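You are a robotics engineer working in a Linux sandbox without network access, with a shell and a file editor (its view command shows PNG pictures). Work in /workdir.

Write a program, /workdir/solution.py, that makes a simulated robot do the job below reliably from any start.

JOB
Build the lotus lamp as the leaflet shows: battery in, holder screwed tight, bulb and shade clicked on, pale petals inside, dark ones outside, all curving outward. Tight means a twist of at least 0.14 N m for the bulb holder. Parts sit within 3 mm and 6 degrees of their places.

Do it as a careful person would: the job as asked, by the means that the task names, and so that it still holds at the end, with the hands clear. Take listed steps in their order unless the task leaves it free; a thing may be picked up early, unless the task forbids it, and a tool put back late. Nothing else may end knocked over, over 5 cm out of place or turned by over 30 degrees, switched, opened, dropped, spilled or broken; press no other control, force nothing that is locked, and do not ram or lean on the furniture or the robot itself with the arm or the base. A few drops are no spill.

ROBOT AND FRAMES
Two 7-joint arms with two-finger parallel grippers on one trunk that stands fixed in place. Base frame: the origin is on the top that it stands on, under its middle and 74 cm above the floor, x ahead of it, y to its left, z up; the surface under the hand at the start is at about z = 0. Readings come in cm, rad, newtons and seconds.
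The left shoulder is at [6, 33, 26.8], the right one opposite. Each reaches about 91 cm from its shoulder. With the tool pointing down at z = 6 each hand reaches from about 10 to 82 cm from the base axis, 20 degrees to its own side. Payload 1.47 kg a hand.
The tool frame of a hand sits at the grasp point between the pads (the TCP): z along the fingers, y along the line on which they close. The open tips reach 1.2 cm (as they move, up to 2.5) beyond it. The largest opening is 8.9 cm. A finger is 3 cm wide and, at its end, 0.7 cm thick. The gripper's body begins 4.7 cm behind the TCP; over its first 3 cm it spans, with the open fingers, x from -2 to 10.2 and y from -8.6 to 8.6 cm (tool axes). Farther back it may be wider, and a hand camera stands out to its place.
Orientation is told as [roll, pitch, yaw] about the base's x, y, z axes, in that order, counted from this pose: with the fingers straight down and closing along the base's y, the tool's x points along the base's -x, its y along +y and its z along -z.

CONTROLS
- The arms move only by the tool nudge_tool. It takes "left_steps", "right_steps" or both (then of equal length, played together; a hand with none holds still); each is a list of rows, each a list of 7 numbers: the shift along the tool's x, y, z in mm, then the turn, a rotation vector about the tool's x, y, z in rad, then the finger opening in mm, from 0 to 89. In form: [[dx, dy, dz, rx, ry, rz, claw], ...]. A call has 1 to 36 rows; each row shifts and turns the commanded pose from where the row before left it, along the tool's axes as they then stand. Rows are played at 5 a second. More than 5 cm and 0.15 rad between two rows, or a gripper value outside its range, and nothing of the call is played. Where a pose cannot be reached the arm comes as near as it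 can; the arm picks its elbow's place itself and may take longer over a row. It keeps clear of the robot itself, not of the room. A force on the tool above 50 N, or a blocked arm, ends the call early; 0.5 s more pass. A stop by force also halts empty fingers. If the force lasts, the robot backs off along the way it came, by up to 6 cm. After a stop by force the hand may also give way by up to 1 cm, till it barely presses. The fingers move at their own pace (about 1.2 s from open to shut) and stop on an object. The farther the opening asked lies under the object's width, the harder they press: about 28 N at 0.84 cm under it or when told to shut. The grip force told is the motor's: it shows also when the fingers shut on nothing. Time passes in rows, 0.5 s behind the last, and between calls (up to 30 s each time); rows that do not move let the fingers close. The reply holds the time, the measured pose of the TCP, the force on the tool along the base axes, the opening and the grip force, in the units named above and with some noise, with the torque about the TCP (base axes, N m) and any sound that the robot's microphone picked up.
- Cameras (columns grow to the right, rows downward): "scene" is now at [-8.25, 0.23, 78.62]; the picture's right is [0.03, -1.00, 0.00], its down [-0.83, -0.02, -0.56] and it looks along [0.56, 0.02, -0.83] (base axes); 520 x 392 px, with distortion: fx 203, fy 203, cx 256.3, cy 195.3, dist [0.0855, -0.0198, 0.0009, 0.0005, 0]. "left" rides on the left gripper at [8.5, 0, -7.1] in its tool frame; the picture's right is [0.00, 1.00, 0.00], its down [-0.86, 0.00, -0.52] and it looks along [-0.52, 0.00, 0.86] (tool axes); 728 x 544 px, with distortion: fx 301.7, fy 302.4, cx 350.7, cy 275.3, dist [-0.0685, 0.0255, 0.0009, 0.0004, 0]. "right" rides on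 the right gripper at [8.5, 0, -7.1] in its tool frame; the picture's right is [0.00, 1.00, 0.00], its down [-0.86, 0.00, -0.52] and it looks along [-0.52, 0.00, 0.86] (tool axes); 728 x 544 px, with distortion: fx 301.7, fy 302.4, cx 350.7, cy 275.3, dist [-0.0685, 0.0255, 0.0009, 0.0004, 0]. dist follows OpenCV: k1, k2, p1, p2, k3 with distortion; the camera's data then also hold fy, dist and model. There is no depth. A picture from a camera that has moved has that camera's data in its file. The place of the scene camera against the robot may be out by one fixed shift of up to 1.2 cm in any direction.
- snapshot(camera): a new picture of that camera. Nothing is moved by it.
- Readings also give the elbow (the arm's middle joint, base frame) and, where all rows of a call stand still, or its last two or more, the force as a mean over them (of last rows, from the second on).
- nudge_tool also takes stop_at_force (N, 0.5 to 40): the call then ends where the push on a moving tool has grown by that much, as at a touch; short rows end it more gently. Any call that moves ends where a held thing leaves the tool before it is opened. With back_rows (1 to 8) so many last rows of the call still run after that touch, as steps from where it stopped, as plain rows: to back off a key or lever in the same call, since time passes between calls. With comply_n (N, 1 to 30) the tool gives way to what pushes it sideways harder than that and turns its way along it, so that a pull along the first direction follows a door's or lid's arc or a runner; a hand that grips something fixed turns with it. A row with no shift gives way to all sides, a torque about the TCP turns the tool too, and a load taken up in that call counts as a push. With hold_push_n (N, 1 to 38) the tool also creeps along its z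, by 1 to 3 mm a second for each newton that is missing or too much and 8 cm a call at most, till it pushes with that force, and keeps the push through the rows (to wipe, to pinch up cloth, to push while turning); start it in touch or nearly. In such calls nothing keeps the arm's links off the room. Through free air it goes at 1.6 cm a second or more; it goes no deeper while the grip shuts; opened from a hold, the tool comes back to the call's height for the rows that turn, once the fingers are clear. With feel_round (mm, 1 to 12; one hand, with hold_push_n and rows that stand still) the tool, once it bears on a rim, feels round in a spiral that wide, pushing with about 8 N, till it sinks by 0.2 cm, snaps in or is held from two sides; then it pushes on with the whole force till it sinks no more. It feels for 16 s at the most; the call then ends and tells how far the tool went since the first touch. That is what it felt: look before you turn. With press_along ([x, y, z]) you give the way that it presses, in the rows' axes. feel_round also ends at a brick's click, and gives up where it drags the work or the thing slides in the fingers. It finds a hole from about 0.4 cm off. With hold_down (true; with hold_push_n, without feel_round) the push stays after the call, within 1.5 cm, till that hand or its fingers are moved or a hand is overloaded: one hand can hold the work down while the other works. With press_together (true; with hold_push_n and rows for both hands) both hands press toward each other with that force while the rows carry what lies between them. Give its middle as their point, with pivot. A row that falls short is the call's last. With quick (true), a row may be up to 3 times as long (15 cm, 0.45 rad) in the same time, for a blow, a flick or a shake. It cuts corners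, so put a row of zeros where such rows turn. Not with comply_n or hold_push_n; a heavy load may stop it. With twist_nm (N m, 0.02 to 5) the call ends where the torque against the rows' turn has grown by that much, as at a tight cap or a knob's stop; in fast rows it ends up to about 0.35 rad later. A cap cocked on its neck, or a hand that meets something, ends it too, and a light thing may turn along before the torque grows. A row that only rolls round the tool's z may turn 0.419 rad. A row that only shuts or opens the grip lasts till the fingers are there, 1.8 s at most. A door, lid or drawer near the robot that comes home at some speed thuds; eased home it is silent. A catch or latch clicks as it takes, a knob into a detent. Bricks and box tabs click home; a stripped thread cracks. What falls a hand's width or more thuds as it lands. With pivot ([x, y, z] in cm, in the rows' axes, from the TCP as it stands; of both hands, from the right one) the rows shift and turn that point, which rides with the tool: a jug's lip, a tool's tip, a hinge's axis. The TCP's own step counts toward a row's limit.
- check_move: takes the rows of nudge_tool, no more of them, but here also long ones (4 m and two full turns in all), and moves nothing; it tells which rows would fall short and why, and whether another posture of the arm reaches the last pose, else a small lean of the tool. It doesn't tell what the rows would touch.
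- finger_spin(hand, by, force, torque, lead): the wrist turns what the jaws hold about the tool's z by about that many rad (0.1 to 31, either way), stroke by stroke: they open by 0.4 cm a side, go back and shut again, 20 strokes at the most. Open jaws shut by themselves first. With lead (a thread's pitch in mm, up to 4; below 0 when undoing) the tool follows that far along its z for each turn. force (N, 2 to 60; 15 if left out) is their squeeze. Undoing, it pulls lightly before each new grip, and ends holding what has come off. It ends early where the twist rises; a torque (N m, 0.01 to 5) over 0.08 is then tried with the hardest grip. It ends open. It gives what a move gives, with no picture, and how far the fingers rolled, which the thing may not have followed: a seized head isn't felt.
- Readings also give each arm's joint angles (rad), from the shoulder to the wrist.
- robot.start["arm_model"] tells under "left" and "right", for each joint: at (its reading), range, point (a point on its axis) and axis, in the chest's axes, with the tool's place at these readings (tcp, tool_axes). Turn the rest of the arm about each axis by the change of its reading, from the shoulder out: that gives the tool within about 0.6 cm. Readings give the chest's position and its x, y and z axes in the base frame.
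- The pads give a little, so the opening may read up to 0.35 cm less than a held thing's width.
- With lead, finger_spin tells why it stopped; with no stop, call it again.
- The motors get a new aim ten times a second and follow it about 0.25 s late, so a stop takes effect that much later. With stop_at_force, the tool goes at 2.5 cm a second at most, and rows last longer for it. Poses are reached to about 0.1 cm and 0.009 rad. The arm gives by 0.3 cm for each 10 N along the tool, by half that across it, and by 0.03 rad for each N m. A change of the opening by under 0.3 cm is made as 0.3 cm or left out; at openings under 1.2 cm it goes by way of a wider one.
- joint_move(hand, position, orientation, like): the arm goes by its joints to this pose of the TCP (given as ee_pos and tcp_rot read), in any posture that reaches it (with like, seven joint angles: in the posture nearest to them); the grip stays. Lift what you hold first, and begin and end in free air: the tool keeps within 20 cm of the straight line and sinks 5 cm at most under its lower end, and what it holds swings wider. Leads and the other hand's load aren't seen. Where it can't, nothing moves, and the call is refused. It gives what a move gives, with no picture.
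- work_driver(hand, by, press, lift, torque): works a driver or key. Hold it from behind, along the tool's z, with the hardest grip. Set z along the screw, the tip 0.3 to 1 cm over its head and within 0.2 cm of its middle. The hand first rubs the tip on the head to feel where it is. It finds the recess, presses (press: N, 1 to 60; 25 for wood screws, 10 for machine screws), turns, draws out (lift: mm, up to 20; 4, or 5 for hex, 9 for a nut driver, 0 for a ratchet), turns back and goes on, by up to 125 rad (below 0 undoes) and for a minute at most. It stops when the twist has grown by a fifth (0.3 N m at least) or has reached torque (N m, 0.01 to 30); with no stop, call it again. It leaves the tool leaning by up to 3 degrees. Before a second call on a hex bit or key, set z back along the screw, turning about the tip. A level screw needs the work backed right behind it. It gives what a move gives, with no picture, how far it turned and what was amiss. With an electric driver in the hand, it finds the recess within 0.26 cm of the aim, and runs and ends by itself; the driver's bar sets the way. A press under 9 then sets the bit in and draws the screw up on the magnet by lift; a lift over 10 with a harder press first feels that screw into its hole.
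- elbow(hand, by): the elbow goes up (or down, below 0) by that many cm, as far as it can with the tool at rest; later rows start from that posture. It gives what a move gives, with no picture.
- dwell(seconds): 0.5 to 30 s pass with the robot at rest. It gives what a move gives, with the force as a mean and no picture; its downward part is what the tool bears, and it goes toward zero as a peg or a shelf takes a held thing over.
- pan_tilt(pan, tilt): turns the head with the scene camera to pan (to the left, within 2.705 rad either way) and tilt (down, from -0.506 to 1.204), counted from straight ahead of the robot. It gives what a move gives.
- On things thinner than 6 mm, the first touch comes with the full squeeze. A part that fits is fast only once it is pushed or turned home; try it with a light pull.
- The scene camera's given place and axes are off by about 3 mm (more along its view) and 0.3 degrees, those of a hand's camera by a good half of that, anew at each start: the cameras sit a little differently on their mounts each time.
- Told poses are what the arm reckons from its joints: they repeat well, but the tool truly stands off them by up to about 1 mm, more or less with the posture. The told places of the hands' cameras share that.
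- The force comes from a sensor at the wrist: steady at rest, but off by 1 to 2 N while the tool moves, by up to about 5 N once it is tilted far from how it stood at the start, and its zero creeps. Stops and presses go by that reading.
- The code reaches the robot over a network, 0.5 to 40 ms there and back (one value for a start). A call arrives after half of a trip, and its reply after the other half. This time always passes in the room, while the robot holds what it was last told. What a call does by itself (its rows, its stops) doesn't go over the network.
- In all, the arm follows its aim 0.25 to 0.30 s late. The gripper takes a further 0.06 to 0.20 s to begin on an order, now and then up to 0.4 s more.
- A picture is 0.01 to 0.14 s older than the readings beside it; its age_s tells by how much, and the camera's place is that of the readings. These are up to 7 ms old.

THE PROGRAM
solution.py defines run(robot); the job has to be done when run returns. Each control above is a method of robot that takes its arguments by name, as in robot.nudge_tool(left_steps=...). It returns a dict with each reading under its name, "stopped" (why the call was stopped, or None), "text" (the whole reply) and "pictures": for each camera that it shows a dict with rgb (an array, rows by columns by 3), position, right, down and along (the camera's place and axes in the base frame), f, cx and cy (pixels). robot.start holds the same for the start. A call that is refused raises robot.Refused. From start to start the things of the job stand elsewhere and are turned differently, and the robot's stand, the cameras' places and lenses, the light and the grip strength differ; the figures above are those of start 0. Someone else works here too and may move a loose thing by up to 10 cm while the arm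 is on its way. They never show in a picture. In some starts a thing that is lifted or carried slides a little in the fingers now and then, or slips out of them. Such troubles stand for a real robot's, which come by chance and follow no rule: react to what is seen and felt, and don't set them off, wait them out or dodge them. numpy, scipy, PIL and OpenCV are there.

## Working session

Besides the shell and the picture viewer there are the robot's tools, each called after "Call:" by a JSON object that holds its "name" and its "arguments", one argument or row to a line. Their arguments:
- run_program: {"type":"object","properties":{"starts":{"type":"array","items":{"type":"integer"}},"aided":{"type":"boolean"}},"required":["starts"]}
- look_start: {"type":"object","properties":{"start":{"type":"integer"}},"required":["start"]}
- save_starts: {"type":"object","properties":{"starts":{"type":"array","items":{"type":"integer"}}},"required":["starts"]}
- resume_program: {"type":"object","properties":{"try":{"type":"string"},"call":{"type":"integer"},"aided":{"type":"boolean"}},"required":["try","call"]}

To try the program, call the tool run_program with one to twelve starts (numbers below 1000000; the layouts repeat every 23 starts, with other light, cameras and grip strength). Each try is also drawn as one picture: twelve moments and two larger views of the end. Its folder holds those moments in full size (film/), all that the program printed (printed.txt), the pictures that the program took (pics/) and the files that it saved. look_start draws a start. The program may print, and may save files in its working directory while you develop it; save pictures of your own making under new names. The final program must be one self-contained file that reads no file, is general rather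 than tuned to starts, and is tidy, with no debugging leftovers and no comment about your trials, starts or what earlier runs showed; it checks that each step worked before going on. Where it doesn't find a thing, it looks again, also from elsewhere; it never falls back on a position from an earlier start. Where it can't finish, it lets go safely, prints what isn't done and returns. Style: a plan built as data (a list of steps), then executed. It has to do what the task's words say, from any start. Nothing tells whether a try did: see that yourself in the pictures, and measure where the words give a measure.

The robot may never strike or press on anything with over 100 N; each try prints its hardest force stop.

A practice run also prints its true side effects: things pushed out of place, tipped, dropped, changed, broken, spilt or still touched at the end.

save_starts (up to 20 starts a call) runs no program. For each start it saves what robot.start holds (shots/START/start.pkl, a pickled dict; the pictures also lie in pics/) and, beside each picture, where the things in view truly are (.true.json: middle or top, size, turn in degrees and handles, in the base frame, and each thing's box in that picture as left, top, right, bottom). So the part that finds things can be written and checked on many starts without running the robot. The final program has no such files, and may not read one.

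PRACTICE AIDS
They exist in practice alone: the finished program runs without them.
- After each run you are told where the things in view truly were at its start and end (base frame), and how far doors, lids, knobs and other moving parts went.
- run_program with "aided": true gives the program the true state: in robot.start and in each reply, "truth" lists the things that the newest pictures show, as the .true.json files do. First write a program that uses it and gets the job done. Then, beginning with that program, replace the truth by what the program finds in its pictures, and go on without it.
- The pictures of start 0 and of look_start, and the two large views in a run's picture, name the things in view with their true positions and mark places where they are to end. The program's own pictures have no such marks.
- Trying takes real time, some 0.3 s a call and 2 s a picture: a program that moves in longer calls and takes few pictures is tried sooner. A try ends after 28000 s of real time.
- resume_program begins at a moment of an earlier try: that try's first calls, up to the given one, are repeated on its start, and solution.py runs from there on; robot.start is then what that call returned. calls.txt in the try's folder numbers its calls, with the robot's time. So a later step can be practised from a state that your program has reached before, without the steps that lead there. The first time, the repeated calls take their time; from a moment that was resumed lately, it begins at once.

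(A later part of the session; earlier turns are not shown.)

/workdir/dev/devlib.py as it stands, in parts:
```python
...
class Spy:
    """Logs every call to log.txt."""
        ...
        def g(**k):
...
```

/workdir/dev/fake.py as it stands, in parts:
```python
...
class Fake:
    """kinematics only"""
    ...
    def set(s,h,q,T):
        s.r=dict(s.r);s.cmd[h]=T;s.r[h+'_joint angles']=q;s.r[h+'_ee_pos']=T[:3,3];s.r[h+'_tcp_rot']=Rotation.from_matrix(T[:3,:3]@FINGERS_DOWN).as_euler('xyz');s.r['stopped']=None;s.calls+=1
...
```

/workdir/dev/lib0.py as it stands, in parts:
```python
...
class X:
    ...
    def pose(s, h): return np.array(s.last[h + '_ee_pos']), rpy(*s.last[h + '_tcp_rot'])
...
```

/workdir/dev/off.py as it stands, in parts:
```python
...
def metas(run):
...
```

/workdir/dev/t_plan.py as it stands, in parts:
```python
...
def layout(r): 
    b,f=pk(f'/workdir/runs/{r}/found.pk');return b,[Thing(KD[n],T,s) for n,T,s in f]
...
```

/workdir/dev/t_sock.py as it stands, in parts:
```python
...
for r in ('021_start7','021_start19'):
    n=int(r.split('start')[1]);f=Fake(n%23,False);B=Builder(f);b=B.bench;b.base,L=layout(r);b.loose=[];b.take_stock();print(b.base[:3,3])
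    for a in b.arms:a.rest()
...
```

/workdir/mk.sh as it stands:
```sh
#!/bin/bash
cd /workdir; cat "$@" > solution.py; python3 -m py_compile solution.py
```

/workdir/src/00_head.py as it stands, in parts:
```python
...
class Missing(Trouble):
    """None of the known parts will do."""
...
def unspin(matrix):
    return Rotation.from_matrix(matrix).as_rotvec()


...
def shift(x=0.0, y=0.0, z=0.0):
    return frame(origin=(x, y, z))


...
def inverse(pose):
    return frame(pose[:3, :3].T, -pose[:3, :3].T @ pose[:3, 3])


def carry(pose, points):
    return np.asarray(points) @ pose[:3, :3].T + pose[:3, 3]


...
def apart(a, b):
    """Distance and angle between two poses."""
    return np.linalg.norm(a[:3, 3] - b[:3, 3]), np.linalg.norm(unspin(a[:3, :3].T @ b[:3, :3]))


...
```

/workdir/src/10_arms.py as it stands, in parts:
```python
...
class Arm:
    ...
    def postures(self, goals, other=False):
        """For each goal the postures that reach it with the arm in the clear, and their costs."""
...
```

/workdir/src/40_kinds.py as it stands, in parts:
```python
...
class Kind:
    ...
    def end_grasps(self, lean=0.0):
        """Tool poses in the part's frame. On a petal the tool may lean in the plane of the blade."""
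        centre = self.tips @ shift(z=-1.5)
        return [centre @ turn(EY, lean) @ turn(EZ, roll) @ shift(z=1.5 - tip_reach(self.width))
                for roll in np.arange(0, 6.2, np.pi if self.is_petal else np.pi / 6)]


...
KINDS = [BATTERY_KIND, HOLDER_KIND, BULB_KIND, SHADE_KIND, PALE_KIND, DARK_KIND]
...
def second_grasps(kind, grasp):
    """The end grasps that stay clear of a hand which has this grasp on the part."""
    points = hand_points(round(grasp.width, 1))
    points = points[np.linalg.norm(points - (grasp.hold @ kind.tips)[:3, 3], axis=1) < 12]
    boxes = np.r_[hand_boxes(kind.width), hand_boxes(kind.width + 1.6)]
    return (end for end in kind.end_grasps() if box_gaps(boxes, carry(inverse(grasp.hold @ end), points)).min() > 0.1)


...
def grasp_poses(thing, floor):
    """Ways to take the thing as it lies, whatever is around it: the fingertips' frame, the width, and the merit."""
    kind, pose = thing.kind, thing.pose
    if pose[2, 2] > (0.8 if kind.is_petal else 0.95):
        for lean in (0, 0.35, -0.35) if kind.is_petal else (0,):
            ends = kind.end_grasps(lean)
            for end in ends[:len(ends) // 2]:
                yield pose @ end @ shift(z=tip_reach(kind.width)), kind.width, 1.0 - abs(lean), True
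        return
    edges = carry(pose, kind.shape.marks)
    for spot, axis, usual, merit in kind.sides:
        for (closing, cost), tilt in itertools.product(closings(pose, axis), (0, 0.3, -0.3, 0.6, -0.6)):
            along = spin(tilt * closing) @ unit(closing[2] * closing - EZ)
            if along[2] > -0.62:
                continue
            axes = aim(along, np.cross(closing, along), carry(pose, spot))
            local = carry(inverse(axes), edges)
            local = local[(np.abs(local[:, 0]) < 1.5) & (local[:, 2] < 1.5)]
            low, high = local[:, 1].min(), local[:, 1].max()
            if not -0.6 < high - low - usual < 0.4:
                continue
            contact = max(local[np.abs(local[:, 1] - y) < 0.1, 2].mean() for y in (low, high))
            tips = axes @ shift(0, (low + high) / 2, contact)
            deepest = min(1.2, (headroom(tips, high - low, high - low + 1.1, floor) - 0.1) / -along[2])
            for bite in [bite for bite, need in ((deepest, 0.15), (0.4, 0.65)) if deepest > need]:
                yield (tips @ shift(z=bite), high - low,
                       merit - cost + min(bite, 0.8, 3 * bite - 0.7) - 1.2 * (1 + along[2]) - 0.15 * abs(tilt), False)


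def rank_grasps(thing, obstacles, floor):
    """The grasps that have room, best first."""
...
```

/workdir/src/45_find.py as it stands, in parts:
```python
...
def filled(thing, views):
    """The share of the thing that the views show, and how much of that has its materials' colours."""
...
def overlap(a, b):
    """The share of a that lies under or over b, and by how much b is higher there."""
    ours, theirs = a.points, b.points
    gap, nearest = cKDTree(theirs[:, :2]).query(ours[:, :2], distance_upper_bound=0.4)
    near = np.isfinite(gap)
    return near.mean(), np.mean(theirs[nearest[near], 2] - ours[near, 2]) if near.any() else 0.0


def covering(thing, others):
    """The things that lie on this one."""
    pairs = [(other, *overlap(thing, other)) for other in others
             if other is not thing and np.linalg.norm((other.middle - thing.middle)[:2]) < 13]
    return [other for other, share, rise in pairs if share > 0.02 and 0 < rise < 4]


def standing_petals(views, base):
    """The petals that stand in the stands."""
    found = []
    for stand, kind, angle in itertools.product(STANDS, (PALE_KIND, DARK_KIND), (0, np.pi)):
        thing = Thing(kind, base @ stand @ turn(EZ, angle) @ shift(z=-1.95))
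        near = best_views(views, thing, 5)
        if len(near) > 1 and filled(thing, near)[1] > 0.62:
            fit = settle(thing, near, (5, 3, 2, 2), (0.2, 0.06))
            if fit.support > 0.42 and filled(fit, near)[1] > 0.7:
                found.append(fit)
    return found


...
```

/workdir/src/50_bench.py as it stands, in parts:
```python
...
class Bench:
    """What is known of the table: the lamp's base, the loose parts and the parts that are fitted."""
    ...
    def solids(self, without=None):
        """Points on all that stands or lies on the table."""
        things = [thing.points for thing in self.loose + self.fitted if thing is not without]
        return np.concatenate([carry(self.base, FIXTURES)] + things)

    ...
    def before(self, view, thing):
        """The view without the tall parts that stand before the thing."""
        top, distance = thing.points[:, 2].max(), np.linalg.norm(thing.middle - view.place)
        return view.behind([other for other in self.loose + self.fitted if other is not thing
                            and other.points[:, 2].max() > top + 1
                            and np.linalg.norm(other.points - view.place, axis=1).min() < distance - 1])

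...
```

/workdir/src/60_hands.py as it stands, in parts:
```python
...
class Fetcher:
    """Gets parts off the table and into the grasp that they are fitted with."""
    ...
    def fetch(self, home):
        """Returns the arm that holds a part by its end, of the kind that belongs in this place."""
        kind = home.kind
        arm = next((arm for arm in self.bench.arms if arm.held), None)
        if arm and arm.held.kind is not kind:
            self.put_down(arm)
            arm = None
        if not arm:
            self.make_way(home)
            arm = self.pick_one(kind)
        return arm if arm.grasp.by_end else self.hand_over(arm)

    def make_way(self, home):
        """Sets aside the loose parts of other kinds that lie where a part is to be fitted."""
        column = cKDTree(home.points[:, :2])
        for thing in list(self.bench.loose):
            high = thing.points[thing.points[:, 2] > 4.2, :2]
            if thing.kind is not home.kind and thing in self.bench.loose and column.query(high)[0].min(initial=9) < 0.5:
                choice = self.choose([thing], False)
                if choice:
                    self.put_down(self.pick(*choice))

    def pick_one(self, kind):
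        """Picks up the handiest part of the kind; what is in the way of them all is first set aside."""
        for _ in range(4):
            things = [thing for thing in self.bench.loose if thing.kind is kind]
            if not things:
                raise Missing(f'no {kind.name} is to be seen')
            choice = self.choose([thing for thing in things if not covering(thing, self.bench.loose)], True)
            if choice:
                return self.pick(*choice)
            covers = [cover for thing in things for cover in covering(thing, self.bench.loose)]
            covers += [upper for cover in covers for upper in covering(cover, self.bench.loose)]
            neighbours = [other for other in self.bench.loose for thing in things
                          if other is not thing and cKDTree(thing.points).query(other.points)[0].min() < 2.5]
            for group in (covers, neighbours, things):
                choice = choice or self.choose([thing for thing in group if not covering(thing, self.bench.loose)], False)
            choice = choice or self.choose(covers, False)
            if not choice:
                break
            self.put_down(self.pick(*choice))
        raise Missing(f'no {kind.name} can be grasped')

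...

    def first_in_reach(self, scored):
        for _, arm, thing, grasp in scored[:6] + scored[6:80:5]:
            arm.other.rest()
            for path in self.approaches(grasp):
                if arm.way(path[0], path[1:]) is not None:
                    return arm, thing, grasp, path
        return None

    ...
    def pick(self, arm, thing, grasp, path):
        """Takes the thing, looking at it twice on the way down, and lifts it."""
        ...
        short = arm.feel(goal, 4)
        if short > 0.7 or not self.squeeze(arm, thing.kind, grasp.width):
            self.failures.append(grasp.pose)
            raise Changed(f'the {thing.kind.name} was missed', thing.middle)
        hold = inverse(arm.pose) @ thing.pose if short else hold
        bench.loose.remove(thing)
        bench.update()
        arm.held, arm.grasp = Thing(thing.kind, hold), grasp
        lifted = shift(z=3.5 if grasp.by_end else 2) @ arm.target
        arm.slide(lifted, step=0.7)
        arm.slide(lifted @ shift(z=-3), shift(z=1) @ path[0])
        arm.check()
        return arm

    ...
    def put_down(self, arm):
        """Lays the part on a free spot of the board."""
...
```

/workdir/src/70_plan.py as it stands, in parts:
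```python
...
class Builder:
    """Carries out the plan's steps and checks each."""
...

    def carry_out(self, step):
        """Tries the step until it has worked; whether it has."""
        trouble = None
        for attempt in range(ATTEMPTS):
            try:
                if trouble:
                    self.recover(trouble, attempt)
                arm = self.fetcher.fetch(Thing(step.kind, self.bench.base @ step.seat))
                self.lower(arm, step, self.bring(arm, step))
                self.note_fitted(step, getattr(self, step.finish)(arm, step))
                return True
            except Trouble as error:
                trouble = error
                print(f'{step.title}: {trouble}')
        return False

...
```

```bash
cd /workdir; cat > dev/ed.py <<'E'
def sub(p,a,b):
    p='/workdir/'+p;s=open(p).read();assert s.count(a)==1,(p,a,s.count(a));open(p,'w').write(s.replace(a,b))
def between(p,a,b,new):
    p='/workdir/'+p;s=open(p).read();i=s.index(a);j=s.index(b,i+1) if b else len(s);open(p,'w').write(s[:i]+new+s[j:])
E
cd dev; python3 - <<'E'
from ed import *
p='src/60_hands.py'
between(p,"            arm = self.pick_one(kind)","        return arm if","            arm = self.pick_one(home)\n")
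sub(p,"choice = self.choose([thing], False)","choice = self.choose([thing])")
between(p,"    def pick_one(","    def first_in_reach(",'''    def pick_one(self, home):
        """Picks up the handiest part for this place; what is in the way of them all is first set aside."""
        bench, kind = self.bench, home.kind

        def uncovered(group):
            return [thing for thing in group if not covering(thing, bench.loose)]

        for _ in range(4):
            things = [thing for thing in bench.loose if thing.kind is kind]
            if not things:
                raise Missing(f'no {kind.name} is to be seen')
            covers = [cover for thing in things for cover in covering(thing, bench.loose)]
            covers += [upper for cover in covers for upper in covering(cover, bench.loose)]
            neighbours = [other for other in bench.loose for thing in things
                          if other is not thing and cKDTree(thing.points).query(other.points)[0].min() < 2.5]
            choices = ((self.choose(group, place), place) for group, place in (
                (uncovered(things), home), (uncovered(covers), None), (uncovered(neighbours), None),
                (uncovered(things), None), (things, home), (covers, None), (things, None)))
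            choice, place = next((entry for entry in choices if entry[0]), (None, None))
            if not choice:
                break
            if place:
                return self.pick(*choice)
            self.put_down(self.pick(*choice))
        raise Missing(f'no {kind.name} can be grasped')

    def choose(self, things, home=None):
        """The best arm, thing, grasp and path, to fit the thing at its home or just to move it; None if there is none.

        Things near the lamp go first, before it grows over them.
        """
        bench, scored, fitting = self.bench, [], dict.fromkeys(self.bench.arms, 0.0)
        for arm in bench.arms if home else ():
            ends = [shift(z=z) @ home.pose @ end for z in (0, 6) for end in home.kind.end_grasps()]
            fitting[arm] = arm.postures(ends)[1].min(1).reshape(2, -1).max(0).min()
        for rank, thing in enumerate(sorted(set(things), key=lambda thing: np.linalg.norm((thing.middle - bench.base[:3, 3])[:2]))):
            grasps = rank_grasps(thing, bench.solids(thing), bench.floor)
            grasps = [grasp for grasp in grasps[:30] + grasps[30::max(1, len(grasps) // 60)]
                      if grasp.by_end or not home or next(second_grasps(thing.kind, grasp), None) is not None]
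            cover = sum(overlap(thing, other)[0] for other in covering(thing, bench.loose))
            for arm in bench.arms:
                if grasps and arm.side * thing.middle[1] > -22:
                    for grasp, strain in zip(grasps, arm.postures([grasp.pose for grasp in grasps])[1].min(1)):
                        misses = sum(apart(grasp.pose, pose)[0] < 1.5 for pose in self.failures)
                        cost = 0.4 * (strain + fitting[arm if grasp.by_end else arm.other]) + 0.6 * misses + 6 * cover
                        cost += 0.05 * rank - 0.01 * min(arm.side * thing.middle[1], 10)
                        scored += [(grasp.merit - cost, arm, thing, grasp)] if np.isfinite(cost) else []
            scored.sort(key=lambda entry: -entry[0])
            if scored and scored[0][0] > 1.2:
                choice = self.first_in_reach(scored)
                if choice:
                    return choice
                scored = []
        return self.first_in_reach(scored)

''')
sub(p,"lifted = shift(z=3.5 if grasp.by_end else 2) @ arm.target","lifted = shift(z=3.5 if thing.pose[2, 2] > 0.8 else 2) @ arm.target")
p='src/40_kinds.py'
sub(p,"""    if pose[2, 2] > (0.8 if kind.is_petal else 0.95):
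""","""    upright = pose[2, 2] > (0.8 if kind.is_petal else 0.95)
    if upright:
""")
sub(p,"""1.0 - abs(lean), True
        return
""","""1.0 - abs(lean), True
        if not kind.is_petal:
            return
""")
sub(p,"(0, 0.3, -0.3, 0.6, -0.6)):","(0.85, -0.85) if upright else (0, 0.3, -0.3, 0.6, -0.6)):")
E
(timeout 550 python3 t_plan.py 021_start1 021_start4 021_start7 > /tmp/p1.txt 2>&1 &) ; timeout 550 python3 t_plan.py 021_start12 021_start13 021_start19 | uniq -c; sleep 20; uniq -c /tmp/p1.txt; cat > t_st.py <<'E'
exec(open('/workdir/dev/t_plan.py').read().split("V='v' in")[0])
r='021_start7'
n=int(r.split('start')[1]);f=Fake(n%23,False);B=Builder(f);b=B.bench;b.base,L=layout(r)
for t in L:
    if t.kind.is_petal and t.pose[2,2]>.8:
        b.loose=[t];gs=rank_grasps(t,b.solids(t),b.floor);print(len(gs),[(round(g.merit,2),round(g.width,1),inverse(g.hold)[:3,3].round(1),len(list(second_grasps(t.kind,g)))) for g in gs if not g.by_end][:8])
E
python3 t_st.py
```

```text
      1 021_start12 20 t 834 calls 504 cpu 40 picks 20 worst merits [0.85 0.89 1.34 1.34]
      1 021_start13 20 t 839 calls 513 cpu 35 picks 21 worst merits [0.34 0.63 0.81 1.66]
      7 dark petal in socket 8: the left hand finds no way to the lamp
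      1 021_start19 19 t 1018 calls 626 cpu 50 picks 25 worst merits [0.31 1.38 1.4  1.62]
      1 021_start1 20 t 885 calls 533 cpu 38 picks 21 worst merits [0.11 0.53 1.51 1.52]
      1 021_start4 20 t 833 calls 507 cpu 47 picks 20 worst merits [1.1  1.17 1.23 1.65]
      7 dark petal in socket 7: the left hand finds no way to the lamp
      1 021_start7 15 t 747 calls 433 cpu 37 picks 18 worst merits [0.33 0.54 0.69 1.38]
54 [(np.float64(1.46), np.float64(5.4), array([0. , 1.8, 7.4]), 2), (np.float64(1.42), np.float64(5.4), array([0. , 1.2, 6.5]), 0), (np.float64(1.35), np.float64(5.4), array([0. , 1.2, 6.5]), 2), (np.float64(1.31), np.float64(5.4), array([0. , 1.8, 7.4]), 0), (np.float64(1.28), np.float64(5.4), array([-0. ,  2.8,  9. ]), 0), (np.float64(1.18), np.float64(5.3), array([0. , 0.5, 5.5]), 0), (np.float64(1.11), np.float64(5.5), array([-0. ,  2.4,  7. ]), 2), (np.float64(1.11), np.float64(5.5), array([0. , 2.4, 7. ]), 2)]
86 [(np.float64(1.46), np.float64(5.4), array([-0. ,  1.8,  7.4]), 2), (np.float64(1.43), np.float64(5.4), array([-0. ,  3.5,  7.1]), 0), (np.float64(1.42), np.float64(5.4), array([-0. ,  1.2,  6.5]), 0), (np.float64(1.39), np.float64(5.4), array([-0. ,  3.3,  7.4]), 0), (np.float64(1.35), np.float64(5.4), array([-0. ,  1.2,  6.5]), 2), (np.float64(1.31), np.float64(5.4), array([-0. ,  1.8,  7.4]), 0), (np.float64(1.28), np.float64(5.4), array([0. , 2.8, 9. ]), 0), (np.float64(1.18), np.float64(5.3), array([0. , 0.5, 5.4]), 0)]
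102 [(np.float64(1.46), np.float64(5.4), array([0. , 1.8, 7.4]), 2), (np.float64(1.43), np.float64(5.4), array([-0. ,  3.5,  7.1]), 0), (np.float64(1.42), np.float64(5.4), array([0. , 1.2, 6.5]), 0), (np.float64(1.39), np.float64(5.4), array([-0. ,  3.3,  7.4]), 0), (np.float64(1.38), np.float64(5.4), array([-0. ,  3.3,  7.4]), 0), (np.float64(1.35), np.float64(5.4), array([0. , 1.2, 6.5]), 2), (np.float64(1.34), np.float64(5.4), array([0. , 3.5, 7.1]), 0), (np.float64(1.31), np.float64(5.4), array([0. , 1.8, 7.4]), 0)]
```

```bash
cd /workdir/dev; python3 - <<'E'
from ed import *
sub('src/60_hands.py',"ends = [shift(z=z) @ home.pose @ end for z in (0, 6) for end","ends = [home.pose @ place @ end for place in (shift(), shift(0, 2.5, 6)) for end")
E
(timeout 550 python3 t_plan.py v 021_start7 > /tmp/p1.txt 2>&1 &) ; timeout 550 python3 t_plan.py v 021_start19 | uniq -c; sleep 5; uniq -c /tmp/p1.txt | tail -12
```

```text
      1    pick r battery [ 34. -47.   2.] w3.0/4.4 at [-1.7 -0.  -0.1] tilt 0.00 m1.93 t2 cpu1
      1    pick r holder [ 32. -33.   3.] w4.8/6.2 at [-0.  -0.   3.9] tilt 0.01 m2.12 t49 cpu2
      1    pick l bulb [37. 35.  2.] w1.6/3.0 at [-1.9  0.   0.3] tilt 0.00 m1.96 t158 cpu3
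      1    pick l dark petal [59. 16.  3.] w1.9/3.3 at [ 0.  -2.2  2.2] tilt 0.03 m2.11 t199 cpu5
      1    pick l shade [58.  7.  3.] w4.5/5.9 at [-1.1 -0.   1.8] tilt 0.00 m1.82 t229 cpu9
      1    pick r pale petal [ 39. -16.   2.] w4.4/5.8 at [0.  2.6 6.2] tilt 0.00 m1.98 t272 cpu12
      1    pick r pale petal [ 53. -26.   2.] w2.0/3.4 at [-0.6  1.2  0.1] tilt 0.00 m1.78 t308 cpu13
      1    pick r pale petal [ 54. -36.   3.] w1.6/3.0 at [-0.   2.1  0.4] tilt 0.07 m1.82 t347 cpu15
      1    pick r pale petal [ 48. -35.   2.] w4.4/5.8 at [-0.   2.7  5.2] tilt 0.18 m1.87 t388 cpu17
      1    pick r pale petal [ 42. -36.   2.] w4.4/5.8 at [0.  2.6 6.2] tilt 0.08 m1.98 t426 cpu18
      1    pick r pale petal [ 63. -40.   1.] w1.6/3.0 at [-0.   1.9  0.6] tilt 0.30 m2.01 t468 cpu20
      1    pick r pale petal [ 58. -43.   2.] w4.4/5.8 at [-0.   2.6  6.2] tilt 0.01 m1.98 t510 cpu21
      1    pick r dark petal [59. -5.  2.] w1.6/3.0 at [-0.  -1.9  1.3] tilt 0.02 m2.11 t547 cpu22
      1    pick r pale petal [ 58. -10.   2.] w1.7/2.5 at [-0.2  1.1  0. ] tilt 0.00 m1.68 t573 cpu26
      1    pick l dark petal [52.  8.  2.] w1.9/2.7 at [-0.  -2.2  2.1] tilt 0.30 m1.38 t611 cpu28
      1    pick r dark petal [ 56. -17.   4.] w1.9/3.3 at [ 0.  -2.2  2.2] tilt 0.03 m2.06 t647 cpu32
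      1    pick l dark petal [40. 26.  2.] w2.0/3.4 at [ 0.5 -1.5  1.1] tilt 0.00 m1.99 t682 cpu34
      1    pick l dark petal [56. 26.  2.] w5.4/6.8 at [-0.1  1.2  5.9] tilt 0.00 m1.89 t722 cpu35
      1    pick r dark petal [ 60. -31.   2.] w1.6/3.0 at [ 0.  -1.9  1.3] tilt 0.02 m2.08 t759 cpu37
      1    pick l dark petal [58. 37.  1.] w5.4/6.8 at [0.  0.9 7.7] tilt 0.02 m1.40 t795 cpu38
      1    pick l dark petal [27. 30.  1.] w1.8/3.2 at [ 0.4 -1.9  1. ] tilt 0.00 m1.72 t835 cpu40
      1    pick l dark petal [35. 14.  2.] w5.2/6.6 at [0.1 2.5 8.9] tilt 0.00 m0.31 t875 cpu41
      1    pick l dark petal [ 58. -15.   2.] w1.8/3.2 at [ 0.9 -1.7  1.1] tilt 0.30 m0.77 t907 cpu43
      1 021_start19 20 t 951 calls 583 cpu 45 picks 23 worst merits [0.31 0.77 1.38 1.4 ]
      1    pick r pale petal [ 27. -33.   1.] w1.9/3.3 at [-0.7  1.5 -0.2] tilt 0.30 m1.62 t439 cpu21
      1    pick r pale petal [ 49. -25.   2.] w4.7/5.5 at [-0.3  2.7  7.7] tilt 0.01 m0.69 t479 cpu23
      1    pick r pale petal [ 42. -36.   2.] w1.8/2.6 at [ 0.6  0.9 -0.8] tilt 0.00 m0.33 t517 cpu23
      1    pick l dark petal [48. 17.  3.] w1.6/3.0 at [-0.  -1.3  1.3] tilt 0.04 m2.27 t555 cpu25
      1    pick l dark petal [42. 17.  7.] w0.6/1.9 at [ 0.   4.1 11.6] tilt 0.22 m2.12 t598 cpu28
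      1    pick l dark petal [34. 17.  7.] w0.6/1.9 at [-0.3  4.  11.5] tilt 0.41 m1.87 t622 cpu29
      1    pick l dark petal [41. 33.  3.] w1.9/3.3 at [-0.9 -1.6  1.4] tilt 0.00 m1.43 t643 cpu30
      1    pick l dark petal [50. 25.  7.] w0.6/1.9 at [ 0.   4.1 11.6] tilt 0.22 m2.12 t678 cpu31
      1    pick l dark petal [45. 26.  3.] w1.9/3.3 at [-0.  -2.2  2. ] tilt 0.10 m2.14 t703 cpu33
      1    pick l dark petal [27. 32.  2.] w1.6/3.0 at [ 0.  -1.8  0.9] tilt 0.16 m2.19 t741 cpu34
      1    pick l dark petal [60. 40.  1.] w1.6/3.0 at [ 0.  -2.1  1. ] tilt 0.14 m1.89 t779 cpu35
      1 021_start7 20 t 818 calls 487 cpu 35 picks 20 worst merits [0.33 0.54 0.69 1.38]
```

```bash
cd /workdir/dev; python3 - <<'E'
from off import *
m=metas('021_start1');print(m[8]['truth'][:16])
E
cat x10.py; head -c 1500 ../runs/021_start1/log.txt; ls ../runs/021_start1 ../runs/021_start1/film; du -sh ../runs; df -h /workdir | tail -1
```

```text
[{'name': 'battery pack', 'centre': [48.2, -42.4, 1.5], 'size': [3.0, 3.0, 3.4], 'yaw': -3.0, 'tilt': 90, 'foot_top_z': [-0.2, 3.2]}, {'name': 'pale lamp petal', 'centre': [52.4, -10.4, 1.4], 'size': [4.4, 3.0, 11.4], 'yaw': -139.0, 'tilt': 106, 'foot_top_z': [-1.6, 4.5]}, {'name': 'pale lamp petal', 'centre': [38.4, -10.8, 1.4], 'size': [4.4, 3.0, 11.4], 'yaw': -141.0, 'tilt': 106, 'foot_top_z': [-1.6, 4.5]}, {'name': 'pale lamp petal', 'centre': [47.5, -22.2, 1.4], 'size': [4.4, 3.0, 11.4], 'yaw': -10.0, 'tilt': 106, 'foot_top_z': [-1.6, 4.5]}, {'name': 'pale lamp petal', 'centre': [61.9, -5.7, 1.4], 'size': [4.4, 3.0, 11.4], 'yaw': -151.0, 'tilt': 106, 'foot_top_z': [-1.6, 4.5]}, {'name': 'pale lamp petal', 'centre': [27.1, -25.3, 1.0], 'size': [4.4, 3.0, 11.4], 'yaw': -14.0, 'tilt': 109, 'foot_top_z': [-3.0, 4.9]}, {'name': 'pale lamp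 petal', 'centre': [58.5, -31.7, 1.4], 'size': [4.4, 3.0, 11.4], 'yaw': -117.0, 'tilt': 106, 'foot_top_z': [-1.6, 4.5]}, {'name': 'pale lamp petal', 'centre': [47.5, -30.4, 1.4], 'size': [4.4, 3.0, 11.4], 'yaw': 87.0, 'tilt': 106, 'foot_top_z': [-1.6, 4.5]}, {'name': 'pale lamp petal', 'centre': [62.8, -20.0, 1.4], 'size': [4.4, 3.0, 11.4], 'yaw': 166.0, 'tilt': 107, 'foot_top_z': [-1.7, 4.5]}, {'name': 'dark lamp petal', 'centre': [42.2, 45.5, 1.0], 'size': [5.4, 4.8, 12.6], 'yaw': -27.0, 'tilt': 75, 'foot_top_z': [-3.0, 5.0]}, {'name': 'dark lamp petal', 'centre': [50.1, 30.0, 7.1], 'size': [5.4, 4.8, 12.6], 'yaw': 90.0, 'tilt': 2, 'foot_top_z': [0.8, 13.5]}, {'name': 'dark lamp petal', 'centre': [32.0, 44.6, 1.1], 'size': [5.4, 4.8, 12.6], 'yaw': -19.0, 'tilt': 75, 'foot_top_z': [-3.0, 5.1]}, {'name': 'dark lamp petal', 'centre': [48.7, 41.7, 1.7], 'size': [5.4, 4.8, 12.6], 'yaw': 87.0, 'tilt': 68, 'foot_top_z': [-2.8, 6.3]}, {'name': 'dark lamp petal', 'centre': [31.0, 32.5, 1.6], 'size': [5.4, 4.8, 12.6], 'yaw': -23.0, 'tilt': 69, 'foot_top_z': [-3.0, 6.2]}, {'name': 'dark lamp petal', 'centre': [39.7, 26.1, 2.3], 'size': [5.4, 4.8, 12.6], 'yaw': 164.0, 'tilt': 67, 'foot_top_z': [-3.2, 7.8]}, {'name': 'dark lamp petal', 'centre': [31.4, 20.1, 3.4], 'size': [5.4, 4.8, 12.6], 'yaw': 60.0, 'tilt': 52, 'foot_top_z': [-2.3, 9.2]}]
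def run(robot):
    robot=Spy(robot)
    for i,(p,t) in enumerate(((-2.7,.6),(-1.9,.6),(-1.0,.5),(1.6,.6),(2.7,.6),(2.7,-.1))):
        robot.pan_tilt(pan=p,tilt=t);pickle.dump(robot.snapshot(camera='scene')['pictures']['scene'],open(f'h{i}.pkl','wb'))
#1 t1.9 joint R [40.02, -38.05, 27.96] [0.0, 0.003, -1.087] F[-0.2, 0.3, 0.1] w8.88 g0.0 q[ 0.5 -0.5 -0.5  2.3 -0.3  1.3 -1.9]  
#2 t4.2 joint L [44.26, 5.01, 16.78] [0.002, 0.101, 1.602] F[-0.1, 0.3, 0.0] w8.88 g0.2 q[ 1.1  0.1 -0.5  2.2  0.1  0.9 -1. ]  
#3 t5.0 nudge L [44.24, 5.02, 16.79] [0.002, 0.101, 1.599] F[-0.1, 0.0, -0.2] w8.88 g0.0  
#4 snap left cpu1
#5 t7.9 joint L [41.61, 2.2, 16.78] [-0.002, 0.092, 3.14] F[0.1, 0.1, -0.2] w8.88 g0.0 q[ 1.2  0.  -0.5  2.2 -0.1  0.8  0.8]  
#6 snap left cpu1
#7 t10.4 joint L [44.32, -0.59, 16.72] [0.0, 0.096, -1.601] F[-0.1, 0.4, -0.1] w8.88 g0.0 q[ 1.2  0.3 -0.4  1.9  0.   1.1  2.2]  
#8 snap left cpu1
#9 t12.9 joint L [40.08, 37.83, 28.03] [-0.002, 0.002, -1.086] F[-0.5, -0.3, 0.0] w8.88 g0.1 q[ 0.4 -0.5 -0.5  2.3 -0.2  1.3  2.1]  
#10 t15.0 joint R [44.22, -0.46, 16.77] [-0.002, 0.098, -1.598] F[0.4, -0.1, 0.0] w8.88 g0.1 q[ 0.6  0.1  0.   2.1  0.1  0.9 -0.9]  
#11 t15.8 nudge R [44.24, -0.51, 16.79] [0.0, 0.1, -1.599] F[0.3, -0.1, 0.0] w8.88 g0.0  
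#12 snap right cpu1
#13 t18.6 joint R [41.55, 2.26, 16.79] [0.0, 0.098, 3.142] F[0.4, 0.3, -0.1] w8.88 g0.0 q[ 0.8  0.1 -0.   2.1 -0.1  0.9  0.9]  
#14 snap right cpu1
#15 t21.2 joint R [44.33, 5.04, 16.77] [-0.002, 0.098, 1.601] F[0.1, 0.2, 0.2] w8.88 g0.1 q[ 0.8  0.3 -0.   1.8 -0.1  1.1  2.4]  
#16 snap right cpu1
RES base [44.18  2.08 -0.04] [(array([-0.07,  0.1 , -0.02]), array([0.01, 0.06, 0.05], dtype=float32)), (array([-0.11, -0.07, -0.2 ]), array([-0.02, -0.05,  0.14], dty../runs/021_start1:
cal.pk
cal2.pk
calls.txt
film
film.png
found.pk
log.txt
pics
printed.txt
solution.py
views.pk

../runs/021_start1/film:
00_0s.png
01_5s.png
02_10s.png
03_16s.png
04_21s.png
05_28s.png
06_35s.png
07_41s.png
08_47s.png
09_53s.png
10_59s.png
11_62s.png
654M	../runs
/dev/vda        252G  2.2G   79G   3% /
```

```bash
cd /workdir; cat > dev/log.py <<'E'

# ---- logging of the program's own findings (development only)
import os
SPY = None
def terr(thing, pose=None):
    pose = np.eye(4) if pose is None else pose
    T = pose @ thing.pose; mid = carry(T, thing.kind.shape.middle)
    c = [t for t in SPY.truth or [] if t['name'][:4] == thing.kind.name[:4]]
    if not c: return ''
    t = min(c, key=lambda t: np.linalg.norm(mid - t['centre']))
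    return f'err{mid - t["centre"]} dtilt{np.degrees(np.arccos(np.clip(T[2,2],-1,1))) - t.get("tilt", 0):.0f}' + (f' dyaw{(np.degrees(np.arctan2(T[1,0],T[0,0])) - t["yaw"] + 180) % 360 - 180:.0f}' if thing.kind.is_petal else '')
def dump(tag, **k):
    with open('things.pk', 'ab') as f: pickle.dump(dict(k, tag=tag, n=SPY.n), f)
def wrap(cls, name, before=None, after=None):
    f = getattr(cls, name)
    def g(*a, **k):
        if before: before(*a, **k)
        r = f(*a, **k)
        if after: after(r, *a, **k)
        return r
    setattr(cls, name, g)
def rv(T): return np.degrees(unspin(T[:3, :3])).round(0)
wrap(Builder, 'carry_out', lambda s, st: print(f'RES ==== {st.title} t{s.body.reply["clock"]} cpu{time.process_time():.0f}'))
wrap(Builder, 'recover', lambda s, t, a: print(f'RES !!!! {type(t).__name__} {t}'))
wrap(Fetcher, 'pick', lambda s, arm, th, g, path: print(f'RES pick {arm.name} {th.kind.name} {th.middle} w{g.width:.1f}/{g.opening:.1f} at{inverse(g.hold)[:3,3]} tilt{np.arccos(-g.pose[2,2]):.2f} m{g.merit:.2f} end{g.by_end}'))
wrap(Fetcher, 'put_down', lambda s, arm: print('RES put_down'))
wrap(Fetcher, 'hand_over', lambda s, arm: print('RES hand_over'))
wrap(Builder, 'show', lambda s, arm: print('RES show'))
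def _stocked(r, s, views, centre, span, margin):
    print(f'RES stock {centre} {[sum(t.kind is k for t in s.loose) for k in KINDS]} cpu{time.process_time():.0f} mem{resource.getrusage(0).ru_maxrss//1024}')
    dump('stock', base=s.base, loose=[(t.kind.name, t.pose, t.support) for t in s.loose], views=[v.n for v in views if v], centre=centre, span=span)
    if not os.path.exists('found.pk'): pickle.dump((s.base, [(t.kind.name, t.pose, t.support) for t in s.loose]), open('found.pk', 'wb'))
wrap(Bench, 'take_stock', None, _stocked)
def _located(r, s):
    print('RES base', s.base[:3, 3], rv(s.base), [a.offset for a in s.arms])
    pickle.dump((s.base, {a.name: (a.mount, a.offset) for a in s.arms}), open('cal.pk', 'wb'))
wrap(Bench, 'locate', None, _located)
_fb = Bench.follow_base
def _follow(s, view):
    b = s.base; _fb(s, view); print('RES base moved', (s.base - b)[:3, 3], rv(inverse(b) @ s.base), 'same' * (b is s.base))
Bench.follow_base = _follow
_settle = settle
def settle(thing, views, *a, **k):
    r = _settle(thing, views, *a, **k)
    who = sys._getframe(1).f_code.co_name
    if who not in ('confirm', 'standing_petals', '<listcomp>', '<genexpr>'):
        print(f'RES   {who} s{r.support:.2f} fill{filled(r, views[-1:])[1]:.2f} d{r.middle - thing.middle} r{rv(inverse(thing.pose) @ r.pose)} {terr(r)}')
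        dump(who, kind=thing.kind.name, before=thing.pose, after=r.pose, views=[v.n for v in views])
    return r
_fih = fit_in_hand
def fit_in_hand(thing, views, play):
    r = _fih(thing, views, play); fr = sys._getframe(1); arm = fr.f_locals['self']
    print(f'RES   {fr.f_back.f_code.co_name}.{fr.f_code.co_name} {len(views)}v s{r.support:.2f} foot{(r.pose - thing.pose)[:3,3]} r{rv(r.pose @ inverse(thing.pose))} {terr(r, arm.pose)}')
    dump('hand', kind=thing.kind.name, before=thing.pose, after=r.pose, views=[v.n for v in views], tool=arm.pose, play=play, arm=arm.name)
    return r
wrap(Arm, 'feel', None, lambda r, s, *a, **k: print(f'RES   feel short{r:.2f} F{s.force}'))
wrap(Builder, 'touch', None, lambda r, s, *a, **k: print(f'RES   touch height{r:.2f} snaps{s.body.snaps}'))
wrap(Builder, 'lower', None, lambda r, s, arm, st, seat: print(f'RES   lowered {(inverse(s.bench.base @ seat) @ arm.pose @ arm.held.pose)[:3,3]} F{arm.force} w{arm.width}'))
_sq = Fetcher.squeeze
def _squeeze(arm, kind, width):
    r = _sq(arm, kind, width); print(f'RES   squeeze {r} w{arm.width}/{width:.2f} g{arm.grip_force}'); return r
Fetcher.squeeze = staticmethod(_squeeze)
_run = run
START = int(os.getcwd().split('start')[-1])
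def run(robot):
    global SPY, PLAN
    SPY = robot = Spy(robot)
    PLAN = subset(PLAN)
    try: _run(robot)
    except Exception: print('RES EXC', traceback.format_exc())
    print(f'RES end cpu{time.process_time():.0f} mem{resource.getrusage(0).ru_maxrss//1024}')
    sys.stdout = robot.out
    L = open('log.txt').read().split('\n')
    print(sum('====' in l for l in L), 'steps', sum('!!!!' in l for l in L), 'troubles', 'EXC' * any('RES EXC' in l for l in L), L[-3][:60], L[-2])
E
cat > dev/x11.py <<'E'
ATTEMPTS = 3
def subset(P):
    return P[:4] if START in (1, 4, 19) else P[4:7] + P[12:15]
E
./mk.sh src/*.py dev/devlib.py dev/log.py dev/x11.py
```

```text
(no output)
```

Call:
{"name": "run_program", "arguments": {
  "starts": [1,4,19,7,12,13],
  "aided": true
}}

```text
start 1: the program ran to its end; ended at 356 s after 182 calls; force stops 0; side effects: none; picture: runs/022_start1/film.png
truly, at the start (base frame, cm): battery pack middle [48.2, -42.4, 1.5], turned -3.0 degrees; pale lamp petal middle [52.4, -10.4, 1.4], turned -139.0 degrees; pale lamp petal middle [38.4, -10.8, 1.4], turned -141.0 degrees; pale lamp petal middle [47.5, -22.2, 1.4], turned -10.0 degrees; pale lamp petal middle [61.9, -5.7, 1.4], turned -151.0 degrees; pale lamp petal middle [27.1, -25.3, 1.0], turned -14.0 degrees; pale lamp petal middle [58.5, -31.7, 1.4], turned -117.0 degrees; pale lamp petal middle [47.5, -30.4, 1.4], turned 87.0 degrees; pale lamp petal middle [62.8, -20.0, 1.4], turned 166.0 degrees; dark lamp petal middle [42.2, 45.5, 1.0], turned -27.0 degrees; dark lamp petal middle [50.1, 30.0, 7.1], turned 90.0 degrees; dark lamp petal middle [32.0, 44.6, 1.1], turned -19.0 degrees; dark lamp petal middle [48.7, 41.7, 1.7], turned 87.0 degrees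; dark lamp petal middle [31.0, 32.5, 1.6], turned -23.0 degrees; dark lamp petal middle [39.7, 26.1, 2.3], turned 164.0 degrees; dark lamp petal middle [31.4, 20.1, 3.4], turned 60.0 degrees
truly, at the end (base frame, cm): pale lamp petal middle [52.6, -10.8, 1.4], turned -137.0 degrees; pale lamp petal middle [38.4, -10.8, 1.4], turned -141.0 degrees; pale lamp petal middle [47.6, -22.2, 1.4], turned -10.0 degrees; pale lamp petal middle [61.9, -5.7, 1.4], turned -151.0 degrees; pale lamp petal middle [27.0, -25.3, 0.9], turned -12.0 degrees; pale lamp petal middle [58.5, -31.7, 1.4], turned -117.0 degrees; pale lamp petal middle [47.5, -30.4, 1.4], turned 87.0 degrees; pale lamp petal middle [62.8, -20.0, 1.4], turned 166.0 degrees; dark lamp petal middle [42.2, 45.5, 1.0], turned -27.0 degrees; dark lamp petal middle [50.1, 30.0, 7.1], turned 90.0 degrees; dark lamp petal middle [32.0, 44.7, 1.0], turned -18.0 degrees; dark lamp petal middle [48.8, 41.7, 1.7], turned 87.0 degrees; dark lamp petal middle [31.0, 32.5, 1.6], turned -23.0 degrees; dark lamp petal middle [39.8, 26.1, 2.3], turned 165.0 degrees; dark lamp petal middle [31.5, 20.1, 3.4], turned 60.0 degrees; dark lamp petal middle [56.2, 20.4, 3.4], turned 28.0 degrees
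3 steps 2 troubles  Not done: bulb clicked on, shade clicked on. RES end cpu29 mem285

start 4: the program ran to its end; ended at 381 s after 198 calls; force stops 0; side effects: none; picture: runs/022_start4/film.png
truly, at the start (base frame, cm): battery pack middle [37.4, -34.1, 2.6], turned -101.0 degrees; pale lamp petal middle [54.6, -15.4, 1.9], turned -119.0 degrees; pale lamp petal middle [48.4, -12.5, 1.5], turned 179.0 degrees; pale lamp petal middle [30.8, -32.5, 1.4], turned 177.0 degrees; pale lamp petal middle [59.7, 12.3, 1.4], turned 59.0 degrees; pale lamp petal middle [46.7, -38.4, 1.0], turned 173.0 degrees; pale lamp petal middle [34.7, -11.3, 1.4], turned 161.0 degrees; pale lamp petal middle [60.5, -14.7, 1.4], turned -157.0 degrees; pale lamp petal middle [42.5, -15.2, 2.3], turned 60.0 degrees; dark lamp petal middle [55.5, 21.8, 3.0], turned 102.0 degrees; dark lamp petal middle [51.4, 26.7, 3.5], turned -158.0 degrees; dark lamp petal middle [32.4, 44.5, 1.1], turned -75.0 degrees; dark lamp petal middle [37.8, 14.7, 1.6], turned 141.0 degrees; dark lamp petal middle [62.7, 44.4, 1.1], turned -12.0 degrees; dark lamp petal middle [41.8, 38.0, 7.1], turned 90.0 degrees; dark lamp petal middle [46.4, 42.4, 1.6], turned 84.0 degrees
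truly, at the end (base frame, cm): pale lamp petal middle [54.6, -15.3, 2.0], turned -119.0 degrees; pale lamp petal middle [48.4, -12.5, 1.4], turned 179.0 degrees; pale lamp petal middle [30.8, -32.5, 1.4], turned 177.0 degrees; pale lamp petal middle [59.7, 12.3, 1.4], turned 59.0 degrees; pale lamp petal middle [46.7, -38.4, 1.0], turned 174.0 degrees; pale lamp petal middle [34.7, -11.3, 1.4], turned 161.0 degrees; pale lamp petal middle [60.5, -14.7, 1.4], turned -157.0 degrees; pale lamp petal middle [42.5, -15.2, 2.2], turned 65.0 degrees; dark lamp petal middle [55.6, 21.8, 2.9], turned 103.0 degrees; dark lamp petal middle [51.5, 26.7, 3.5], turned -157.0 degrees; dark lamp petal middle [32.4, 44.5, 1.1], turned -75.0 degrees; dark lamp petal middle [37.8, 14.7, 1.6], turned 141.0 degrees; dark lamp petal middle [62.7, 44.4, 1.1], turned -12.0 degrees; dark lamp petal middle [41.9, 38.0, 7.1], turned 90.0 degrees; dark lamp petal middle [46.4, 42.4, 1.6], turned 84.0 degrees; dark lamp petal middle [26.5, 35.1, 1.2], turned 12.0 degrees
3 steps 2 troubles  Not done: bulb clicked on, shade clicked on. RES end cpu44 mem285

start 19: the program ran to its end; ended at 340 s after 174 calls; force stops 0; side effects: none; picture: runs/022_start19/film.png
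truly, at the start (base frame, cm): battery pack middle [34.1, -47.2, 1.5], turned -177.0 degrees; pale lamp petal middle [57.8, -42.7, 2.1], turned -116.0 degrees; pale lamp petal middle [38.8, -15.9, 2.2], turned 153.0 degrees; pale lamp petal middle [58.5, -10.2, 1.5], turned 106.0 degrees; pale lamp petal middle [42.0, -35.5, 2.2], turned 25.0 degrees; pale lamp petal middle [53.7, -36.0, 2.4], turned -47.0 degrees; pale lamp petal middle [47.8, -34.8, 2.2], turned -84.0 degrees; pale lamp petal middle [53.5, -26.3, 1.9], turned -98.0 degrees; pale lamp petal middle [63.2, -39.8, 1.0], turned -103.0 degrees; dark lamp petal middle [51.8, 8.3, 1.6], turned -156.0 degrees; dark lamp petal middle [35.3, 13.7, 2.5], turned 79.0 degrees; dark lamp petal middle [57.9, 37.1, 1.5], turned -112.0 degrees; dark lamp petal middle [59.1, -5.3, 2.1], turned -176.0 degrees; dark lamp petal middle [59.1, 15.7, 3.4], turned 172.0 degrees; dark lamp petal middle [40.5, 26.3, 2.3], turned 17.0 degrees; dark lamp petal middle [26.9, 29.6, 1.2], turned 11.0 degrees
truly, at the end (base frame, cm): pale lamp petal middle [57.8, -42.7, 2.1], turned -116.0 degrees; pale lamp petal middle [38.7, -16.0, 2.2], turned 153.0 degrees; pale lamp petal middle [58.6, -10.2, 1.4], turned 106.0 degrees; pale lamp petal middle [42.0, -35.5, 2.2], turned 24.0 degrees; pale lamp petal middle [53.7, -36.0, 2.3], turned -47.0 degrees; pale lamp petal middle [47.8, -34.7, 2.2], turned -84.0 degrees; pale lamp petal middle [53.5, -26.4, 1.9], turned -98.0 degrees; pale lamp petal middle [63.2, -39.8, 1.0], turned -103.0 degrees; dark lamp petal middle [51.8, 8.3, 1.6], turned -156.0 degrees; dark lamp petal middle [35.3, 13.7, 2.4], turned 79.0 degrees; dark lamp petal middle [57.9, 37.1, 1.5], turned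 -112.0 degrees; dark lamp petal middle [59.1, -5.3, 2.1], turned -176.0 degrees; dark lamp petal middle [59.1, 15.8, 3.4], turned 172.0 degrees; dark lamp petal middle [40.4, 26.3, 2.3], turned 17.0 degrees; dark lamp petal middle [26.9, 29.6, 1.2], turned 11.0 degrees; dark lamp petal middle [55.7, 26.2, 2.4], turned -70.0 degrees
3 steps 2 troubles  Not done: bulb clicked on, shade clicked on. RES end cpu29 mem277

start 7: the program ran to its end; ended at 161 s after 116 calls; force stops 0; side effects: none; picture: runs/022_start7/film.png
truly, at the start (base frame, cm): battery pack middle [57.1, -27.5, 2.6], turned -154.0 degrees; pale lamp petal middle [61.9, -5.6, 1.4], turned 21.0 degrees; pale lamp petal middle [42.4, -35.9, 1.9], turned -52.0 degrees; pale lamp petal middle [62.8, -33.7, 1.4], turned -5.0 degrees; pale lamp petal middle [48.7, -24.9, 2.1], turned 30.0 degrees; pale lamp petal middle [35.9, -43.8, 1.3], turned 69.0 degrees; pale lamp petal middle [27.4, -33.5, 1.0], turned -168.0 degrees; pale lamp petal middle [38.0, -29.2, 2.2], turned -23.0 degrees; pale lamp petal middle [49.7, -16.0, 1.4], turned 86.0 degrees; dark lamp petal middle [48.3, 16.6, 3.3], turned 40.0 degrees; dark lamp petal middle [50.1, 25.0, 7.1], turned 90.0 degrees; dark lamp petal middle [60.3, 39.5, 1.2], turned -53.0 degrees; dark lamp petal middle [41.9, 17.0, 7.1], turned 90.0 degrees; dark lamp petal middle [44.6, 26.0, 3.4], turned -128.0 degrees; dark lamp petal middle [40.7, 32.8, 2.5], turned 166.0 degrees; dark lamp petal middle [33.7, 17.0, 7.1], turned 90.0 degrees
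truly, at the end (base frame, cm): battery pack middle [57.1, -27.5, 2.6], turned -154.0 degrees; pale lamp petal middle [59.9, -16.9, 1.4], turned 22.0 degrees; pale lamp petal middle [42.4, -35.9, 1.9], turned -52.0 degrees; pale lamp petal middle [62.8, -33.7, 1.4], turned -5.0 degrees; pale lamp petal middle [48.7, -24.9, 2.1], turned 30.0 degrees; pale lamp petal middle [35.9, -43.8, 1.3], turned 69.0 degrees; pale lamp petal middle [27.4, -33.5, 1.0], turned -168.0 degrees; pale lamp petal middle [38.0, -29.2, 2.2], turned -23.0 degrees; pale lamp petal middle [49.9, -3.0, 8.6], turned -90.0 degrees; dark lamp petal middle [48.3, 16.6, 3.3], turned 40.0 degrees; dark lamp petal middle [50.1, 25.0, 7.1], turned 90.0 degrees; dark lamp petal middle [60.3, 39.5, 1.2], turned -53.0 degrees; dark lamp petal middle [41.9, 17.0, 7.1], turned 90.0 degrees; dark lamp petal middle [44.6, 26.0, 3.3], turned -128.0 degrees; dark lamp petal middle [40.7, 32.8, 2.5], turned 166.0 degrees; dark lamp petal middle [33.7, 17.0, 7.1], turned 90.0 degrees
2 steps 2 troubles  Not done: pale petal in socket 3, pale petal in socket 5, da RES end cpu23 mem267

start 12: the program ran to its end; ended at 413 s after 285 calls; force stops 0; side effects: none; picture: runs/022_start12/film.png
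truly, at the start (base frame, cm): battery pack middle [40.7, -32.9, 2.6], turned -43.0 degrees; pale lamp petal middle [39.8, -11.9, 1.5], turned 57.0 degrees; pale lamp petal middle [41.3, -23.1, 2.1], turned 148.0 degrees; pale lamp petal middle [47.8, -36.5, 1.2], turned -20.0 degrees; pale lamp petal middle [51.1, -10.6, 1.4], turned -95.0 degrees; pale lamp petal middle [59.1, -3.3, 1.4], turned 115.0 degrees; pale lamp petal middle [27.5, -28.6, 1.2], turned -123.0 degrees; pale lamp petal middle [30.3, -24.5, 1.6], turned 92.0 degrees; pale lamp petal middle [55.3, -40.0, 0.9], turned -88.0 degrees; dark lamp petal middle [59.3, 12.3, 1.5], turned 106.0 degrees; dark lamp petal middle [52.4, 12.1, 2.3], turned -175.0 degrees; dark lamp petal middle [60.0, 46.6, 1.0], turned -34.0 degrees; dark lamp petal middle [54.1, 26.3, 2.7], turned -151.0 degrees; dark lamp petal middle [41.9, 30.0, 7.1], turned 90.0 degrees; dark lamp petal middle [41.1, 36.7, 2.5], turned 132.0 degrees; dark lamp petal middle [38.0, 19.8, 2.6], turned -45.0 degrees
truly, at the end (base frame, cm): battery pack middle [40.7, -32.9, 2.6], turned -43.0 degrees; pale lamp petal middle [44.0, 7.9, 8.6], turned 0.0 degrees; pale lamp petal middle [41.3, -23.1, 2.1], turned 148.0 degrees; pale lamp petal middle [47.8, -36.5, 1.2], turned -20.0 degrees; pale lamp petal middle [49.9, 2.0, 8.6], turned -90.0 degrees; pale lamp petal middle [38.1, 2.0, 8.6], turned 90.0 degrees; pale lamp petal middle [27.5, -28.6, 1.2], turned -123.0 degrees; pale lamp petal middle [30.3, -24.5, 1.6], turned 92.0 degrees; pale lamp petal middle [55.3, -40.1, 0.8], turned -87.0 degrees; dark lamp petal middle [40.4, 10.9, 9.1], turned 22.0 degrees; dark lamp petal middle [52.0, 14.6, 2.3], turned -179.0 degrees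; dark lamp petal middle [60.0, 46.6, 1.0], turned -34.0 degrees; dark lamp petal middle [53.1, 31.8, 3.4], turned -174.0 degrees; dark lamp petal middle [52.9, 5.7, 9.1], turned -68.0 degrees; dark lamp petal middle [41.1, 36.7, 2.5], turned 132.0 degrees; dark lamp petal middle [37.3, 20.9, 3.6], turned -16.0 degrees
6 steps 3 troubles  Not done: dark petal in socket 5. RES end cpu46 mem283

start 13: the program ran to its end; ended at 159 s after 117 calls; force stops 0; side effects: none; picture: runs/022_start13/film.png
truly, at the start (base frame, cm): battery pack middle [58.1, 4.4, 2.6], turned -29.0 degrees; pale lamp petal middle [59.9, -9.9, 1.4], turned -44.0 degrees; pale lamp petal middle [55.2, -25.7, 2.3], turned -101.0 degrees; pale lamp petal middle [30.4, -36.6, 1.2], turned 25.0 degrees; pale lamp petal middle [29.0, -21.1, 1.4], turned 105.0 degrees; pale lamp petal middle [39.8, -12.4, 1.4], turned 22.0 degrees; pale lamp petal middle [54.8, -16.5, 2.3], turned 25.0 degrees; pale lamp petal middle [36.4, -34.5, 1.4], turned -157.0 degrees; pale lamp petal middle [27.4, -28.8, 1.1], turned -96.0 degrees; dark lamp petal middle [50.7, 13.2, 3.6], turned 149.0 degrees; dark lamp petal middle [50.0, 30.0, 7.1], turned 90.0 degrees; dark lamp petal middle [35.8, 27.9, 3.2], turned -142.0 degrees; dark lamp petal middle [40.9, 22.4, 3.1], turned 132.0 degrees; dark lamp petal middle [62.9, 9.1, 1.5], turned 160.0 degrees; dark lamp petal middle [47.5, 34.5, 2.4], turned 161.0 degrees; dark lamp petal middle [33.6, 22.0, 7.1], turned 90.0 degrees
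truly, at the end (base frame, cm): battery pack middle [58.1, 4.4, 2.6], turned -29.0 degrees; pale lamp petal middle [59.9, -9.9, 1.4], turned 16.0 degrees; pale lamp petal middle [55.2, -25.7, 2.3], turned -101.0 degrees; pale lamp petal middle [30.4, -36.6, 1.2], turned 25.0 degrees; pale lamp petal middle [29.0, -21.1, 1.4], turned 105.0 degrees; pale lamp petal middle [49.9, 2.0, 8.6], turned -90.0 degrees; pale lamp petal middle [54.7, -16.6, 2.3], turned 27.0 degrees; pale lamp petal middle [36.4, -34.5, 1.4], turned -157.0 degrees; pale lamp petal middle [27.4, -28.8, 1.1], turned -96.0 degrees; dark lamp petal middle [50.8, 13.2, 3.6], turned 149.0 degrees; dark lamp petal middle [50.1, 30.0, 7.1], turned 90.0 degrees; dark lamp petal middle [35.8, 27.9, 3.2], turned -142.0 degrees; dark lamp petal middle [40.9, 22.4, 3.1], turned 132.0 degrees; dark lamp petal middle [62.9, 9.1, 1.5], turned 160.0 degrees; dark lamp petal middle [47.5, 34.5, 2.4], turned 161.0 degrees; dark lamp petal middle [33.7, 22.0, 7.1], turned 90.0 degrees
2 steps 2 troubles  Not done: pale petal in socket 3, pale petal in socket 5, da RES end cpu22 mem284
```

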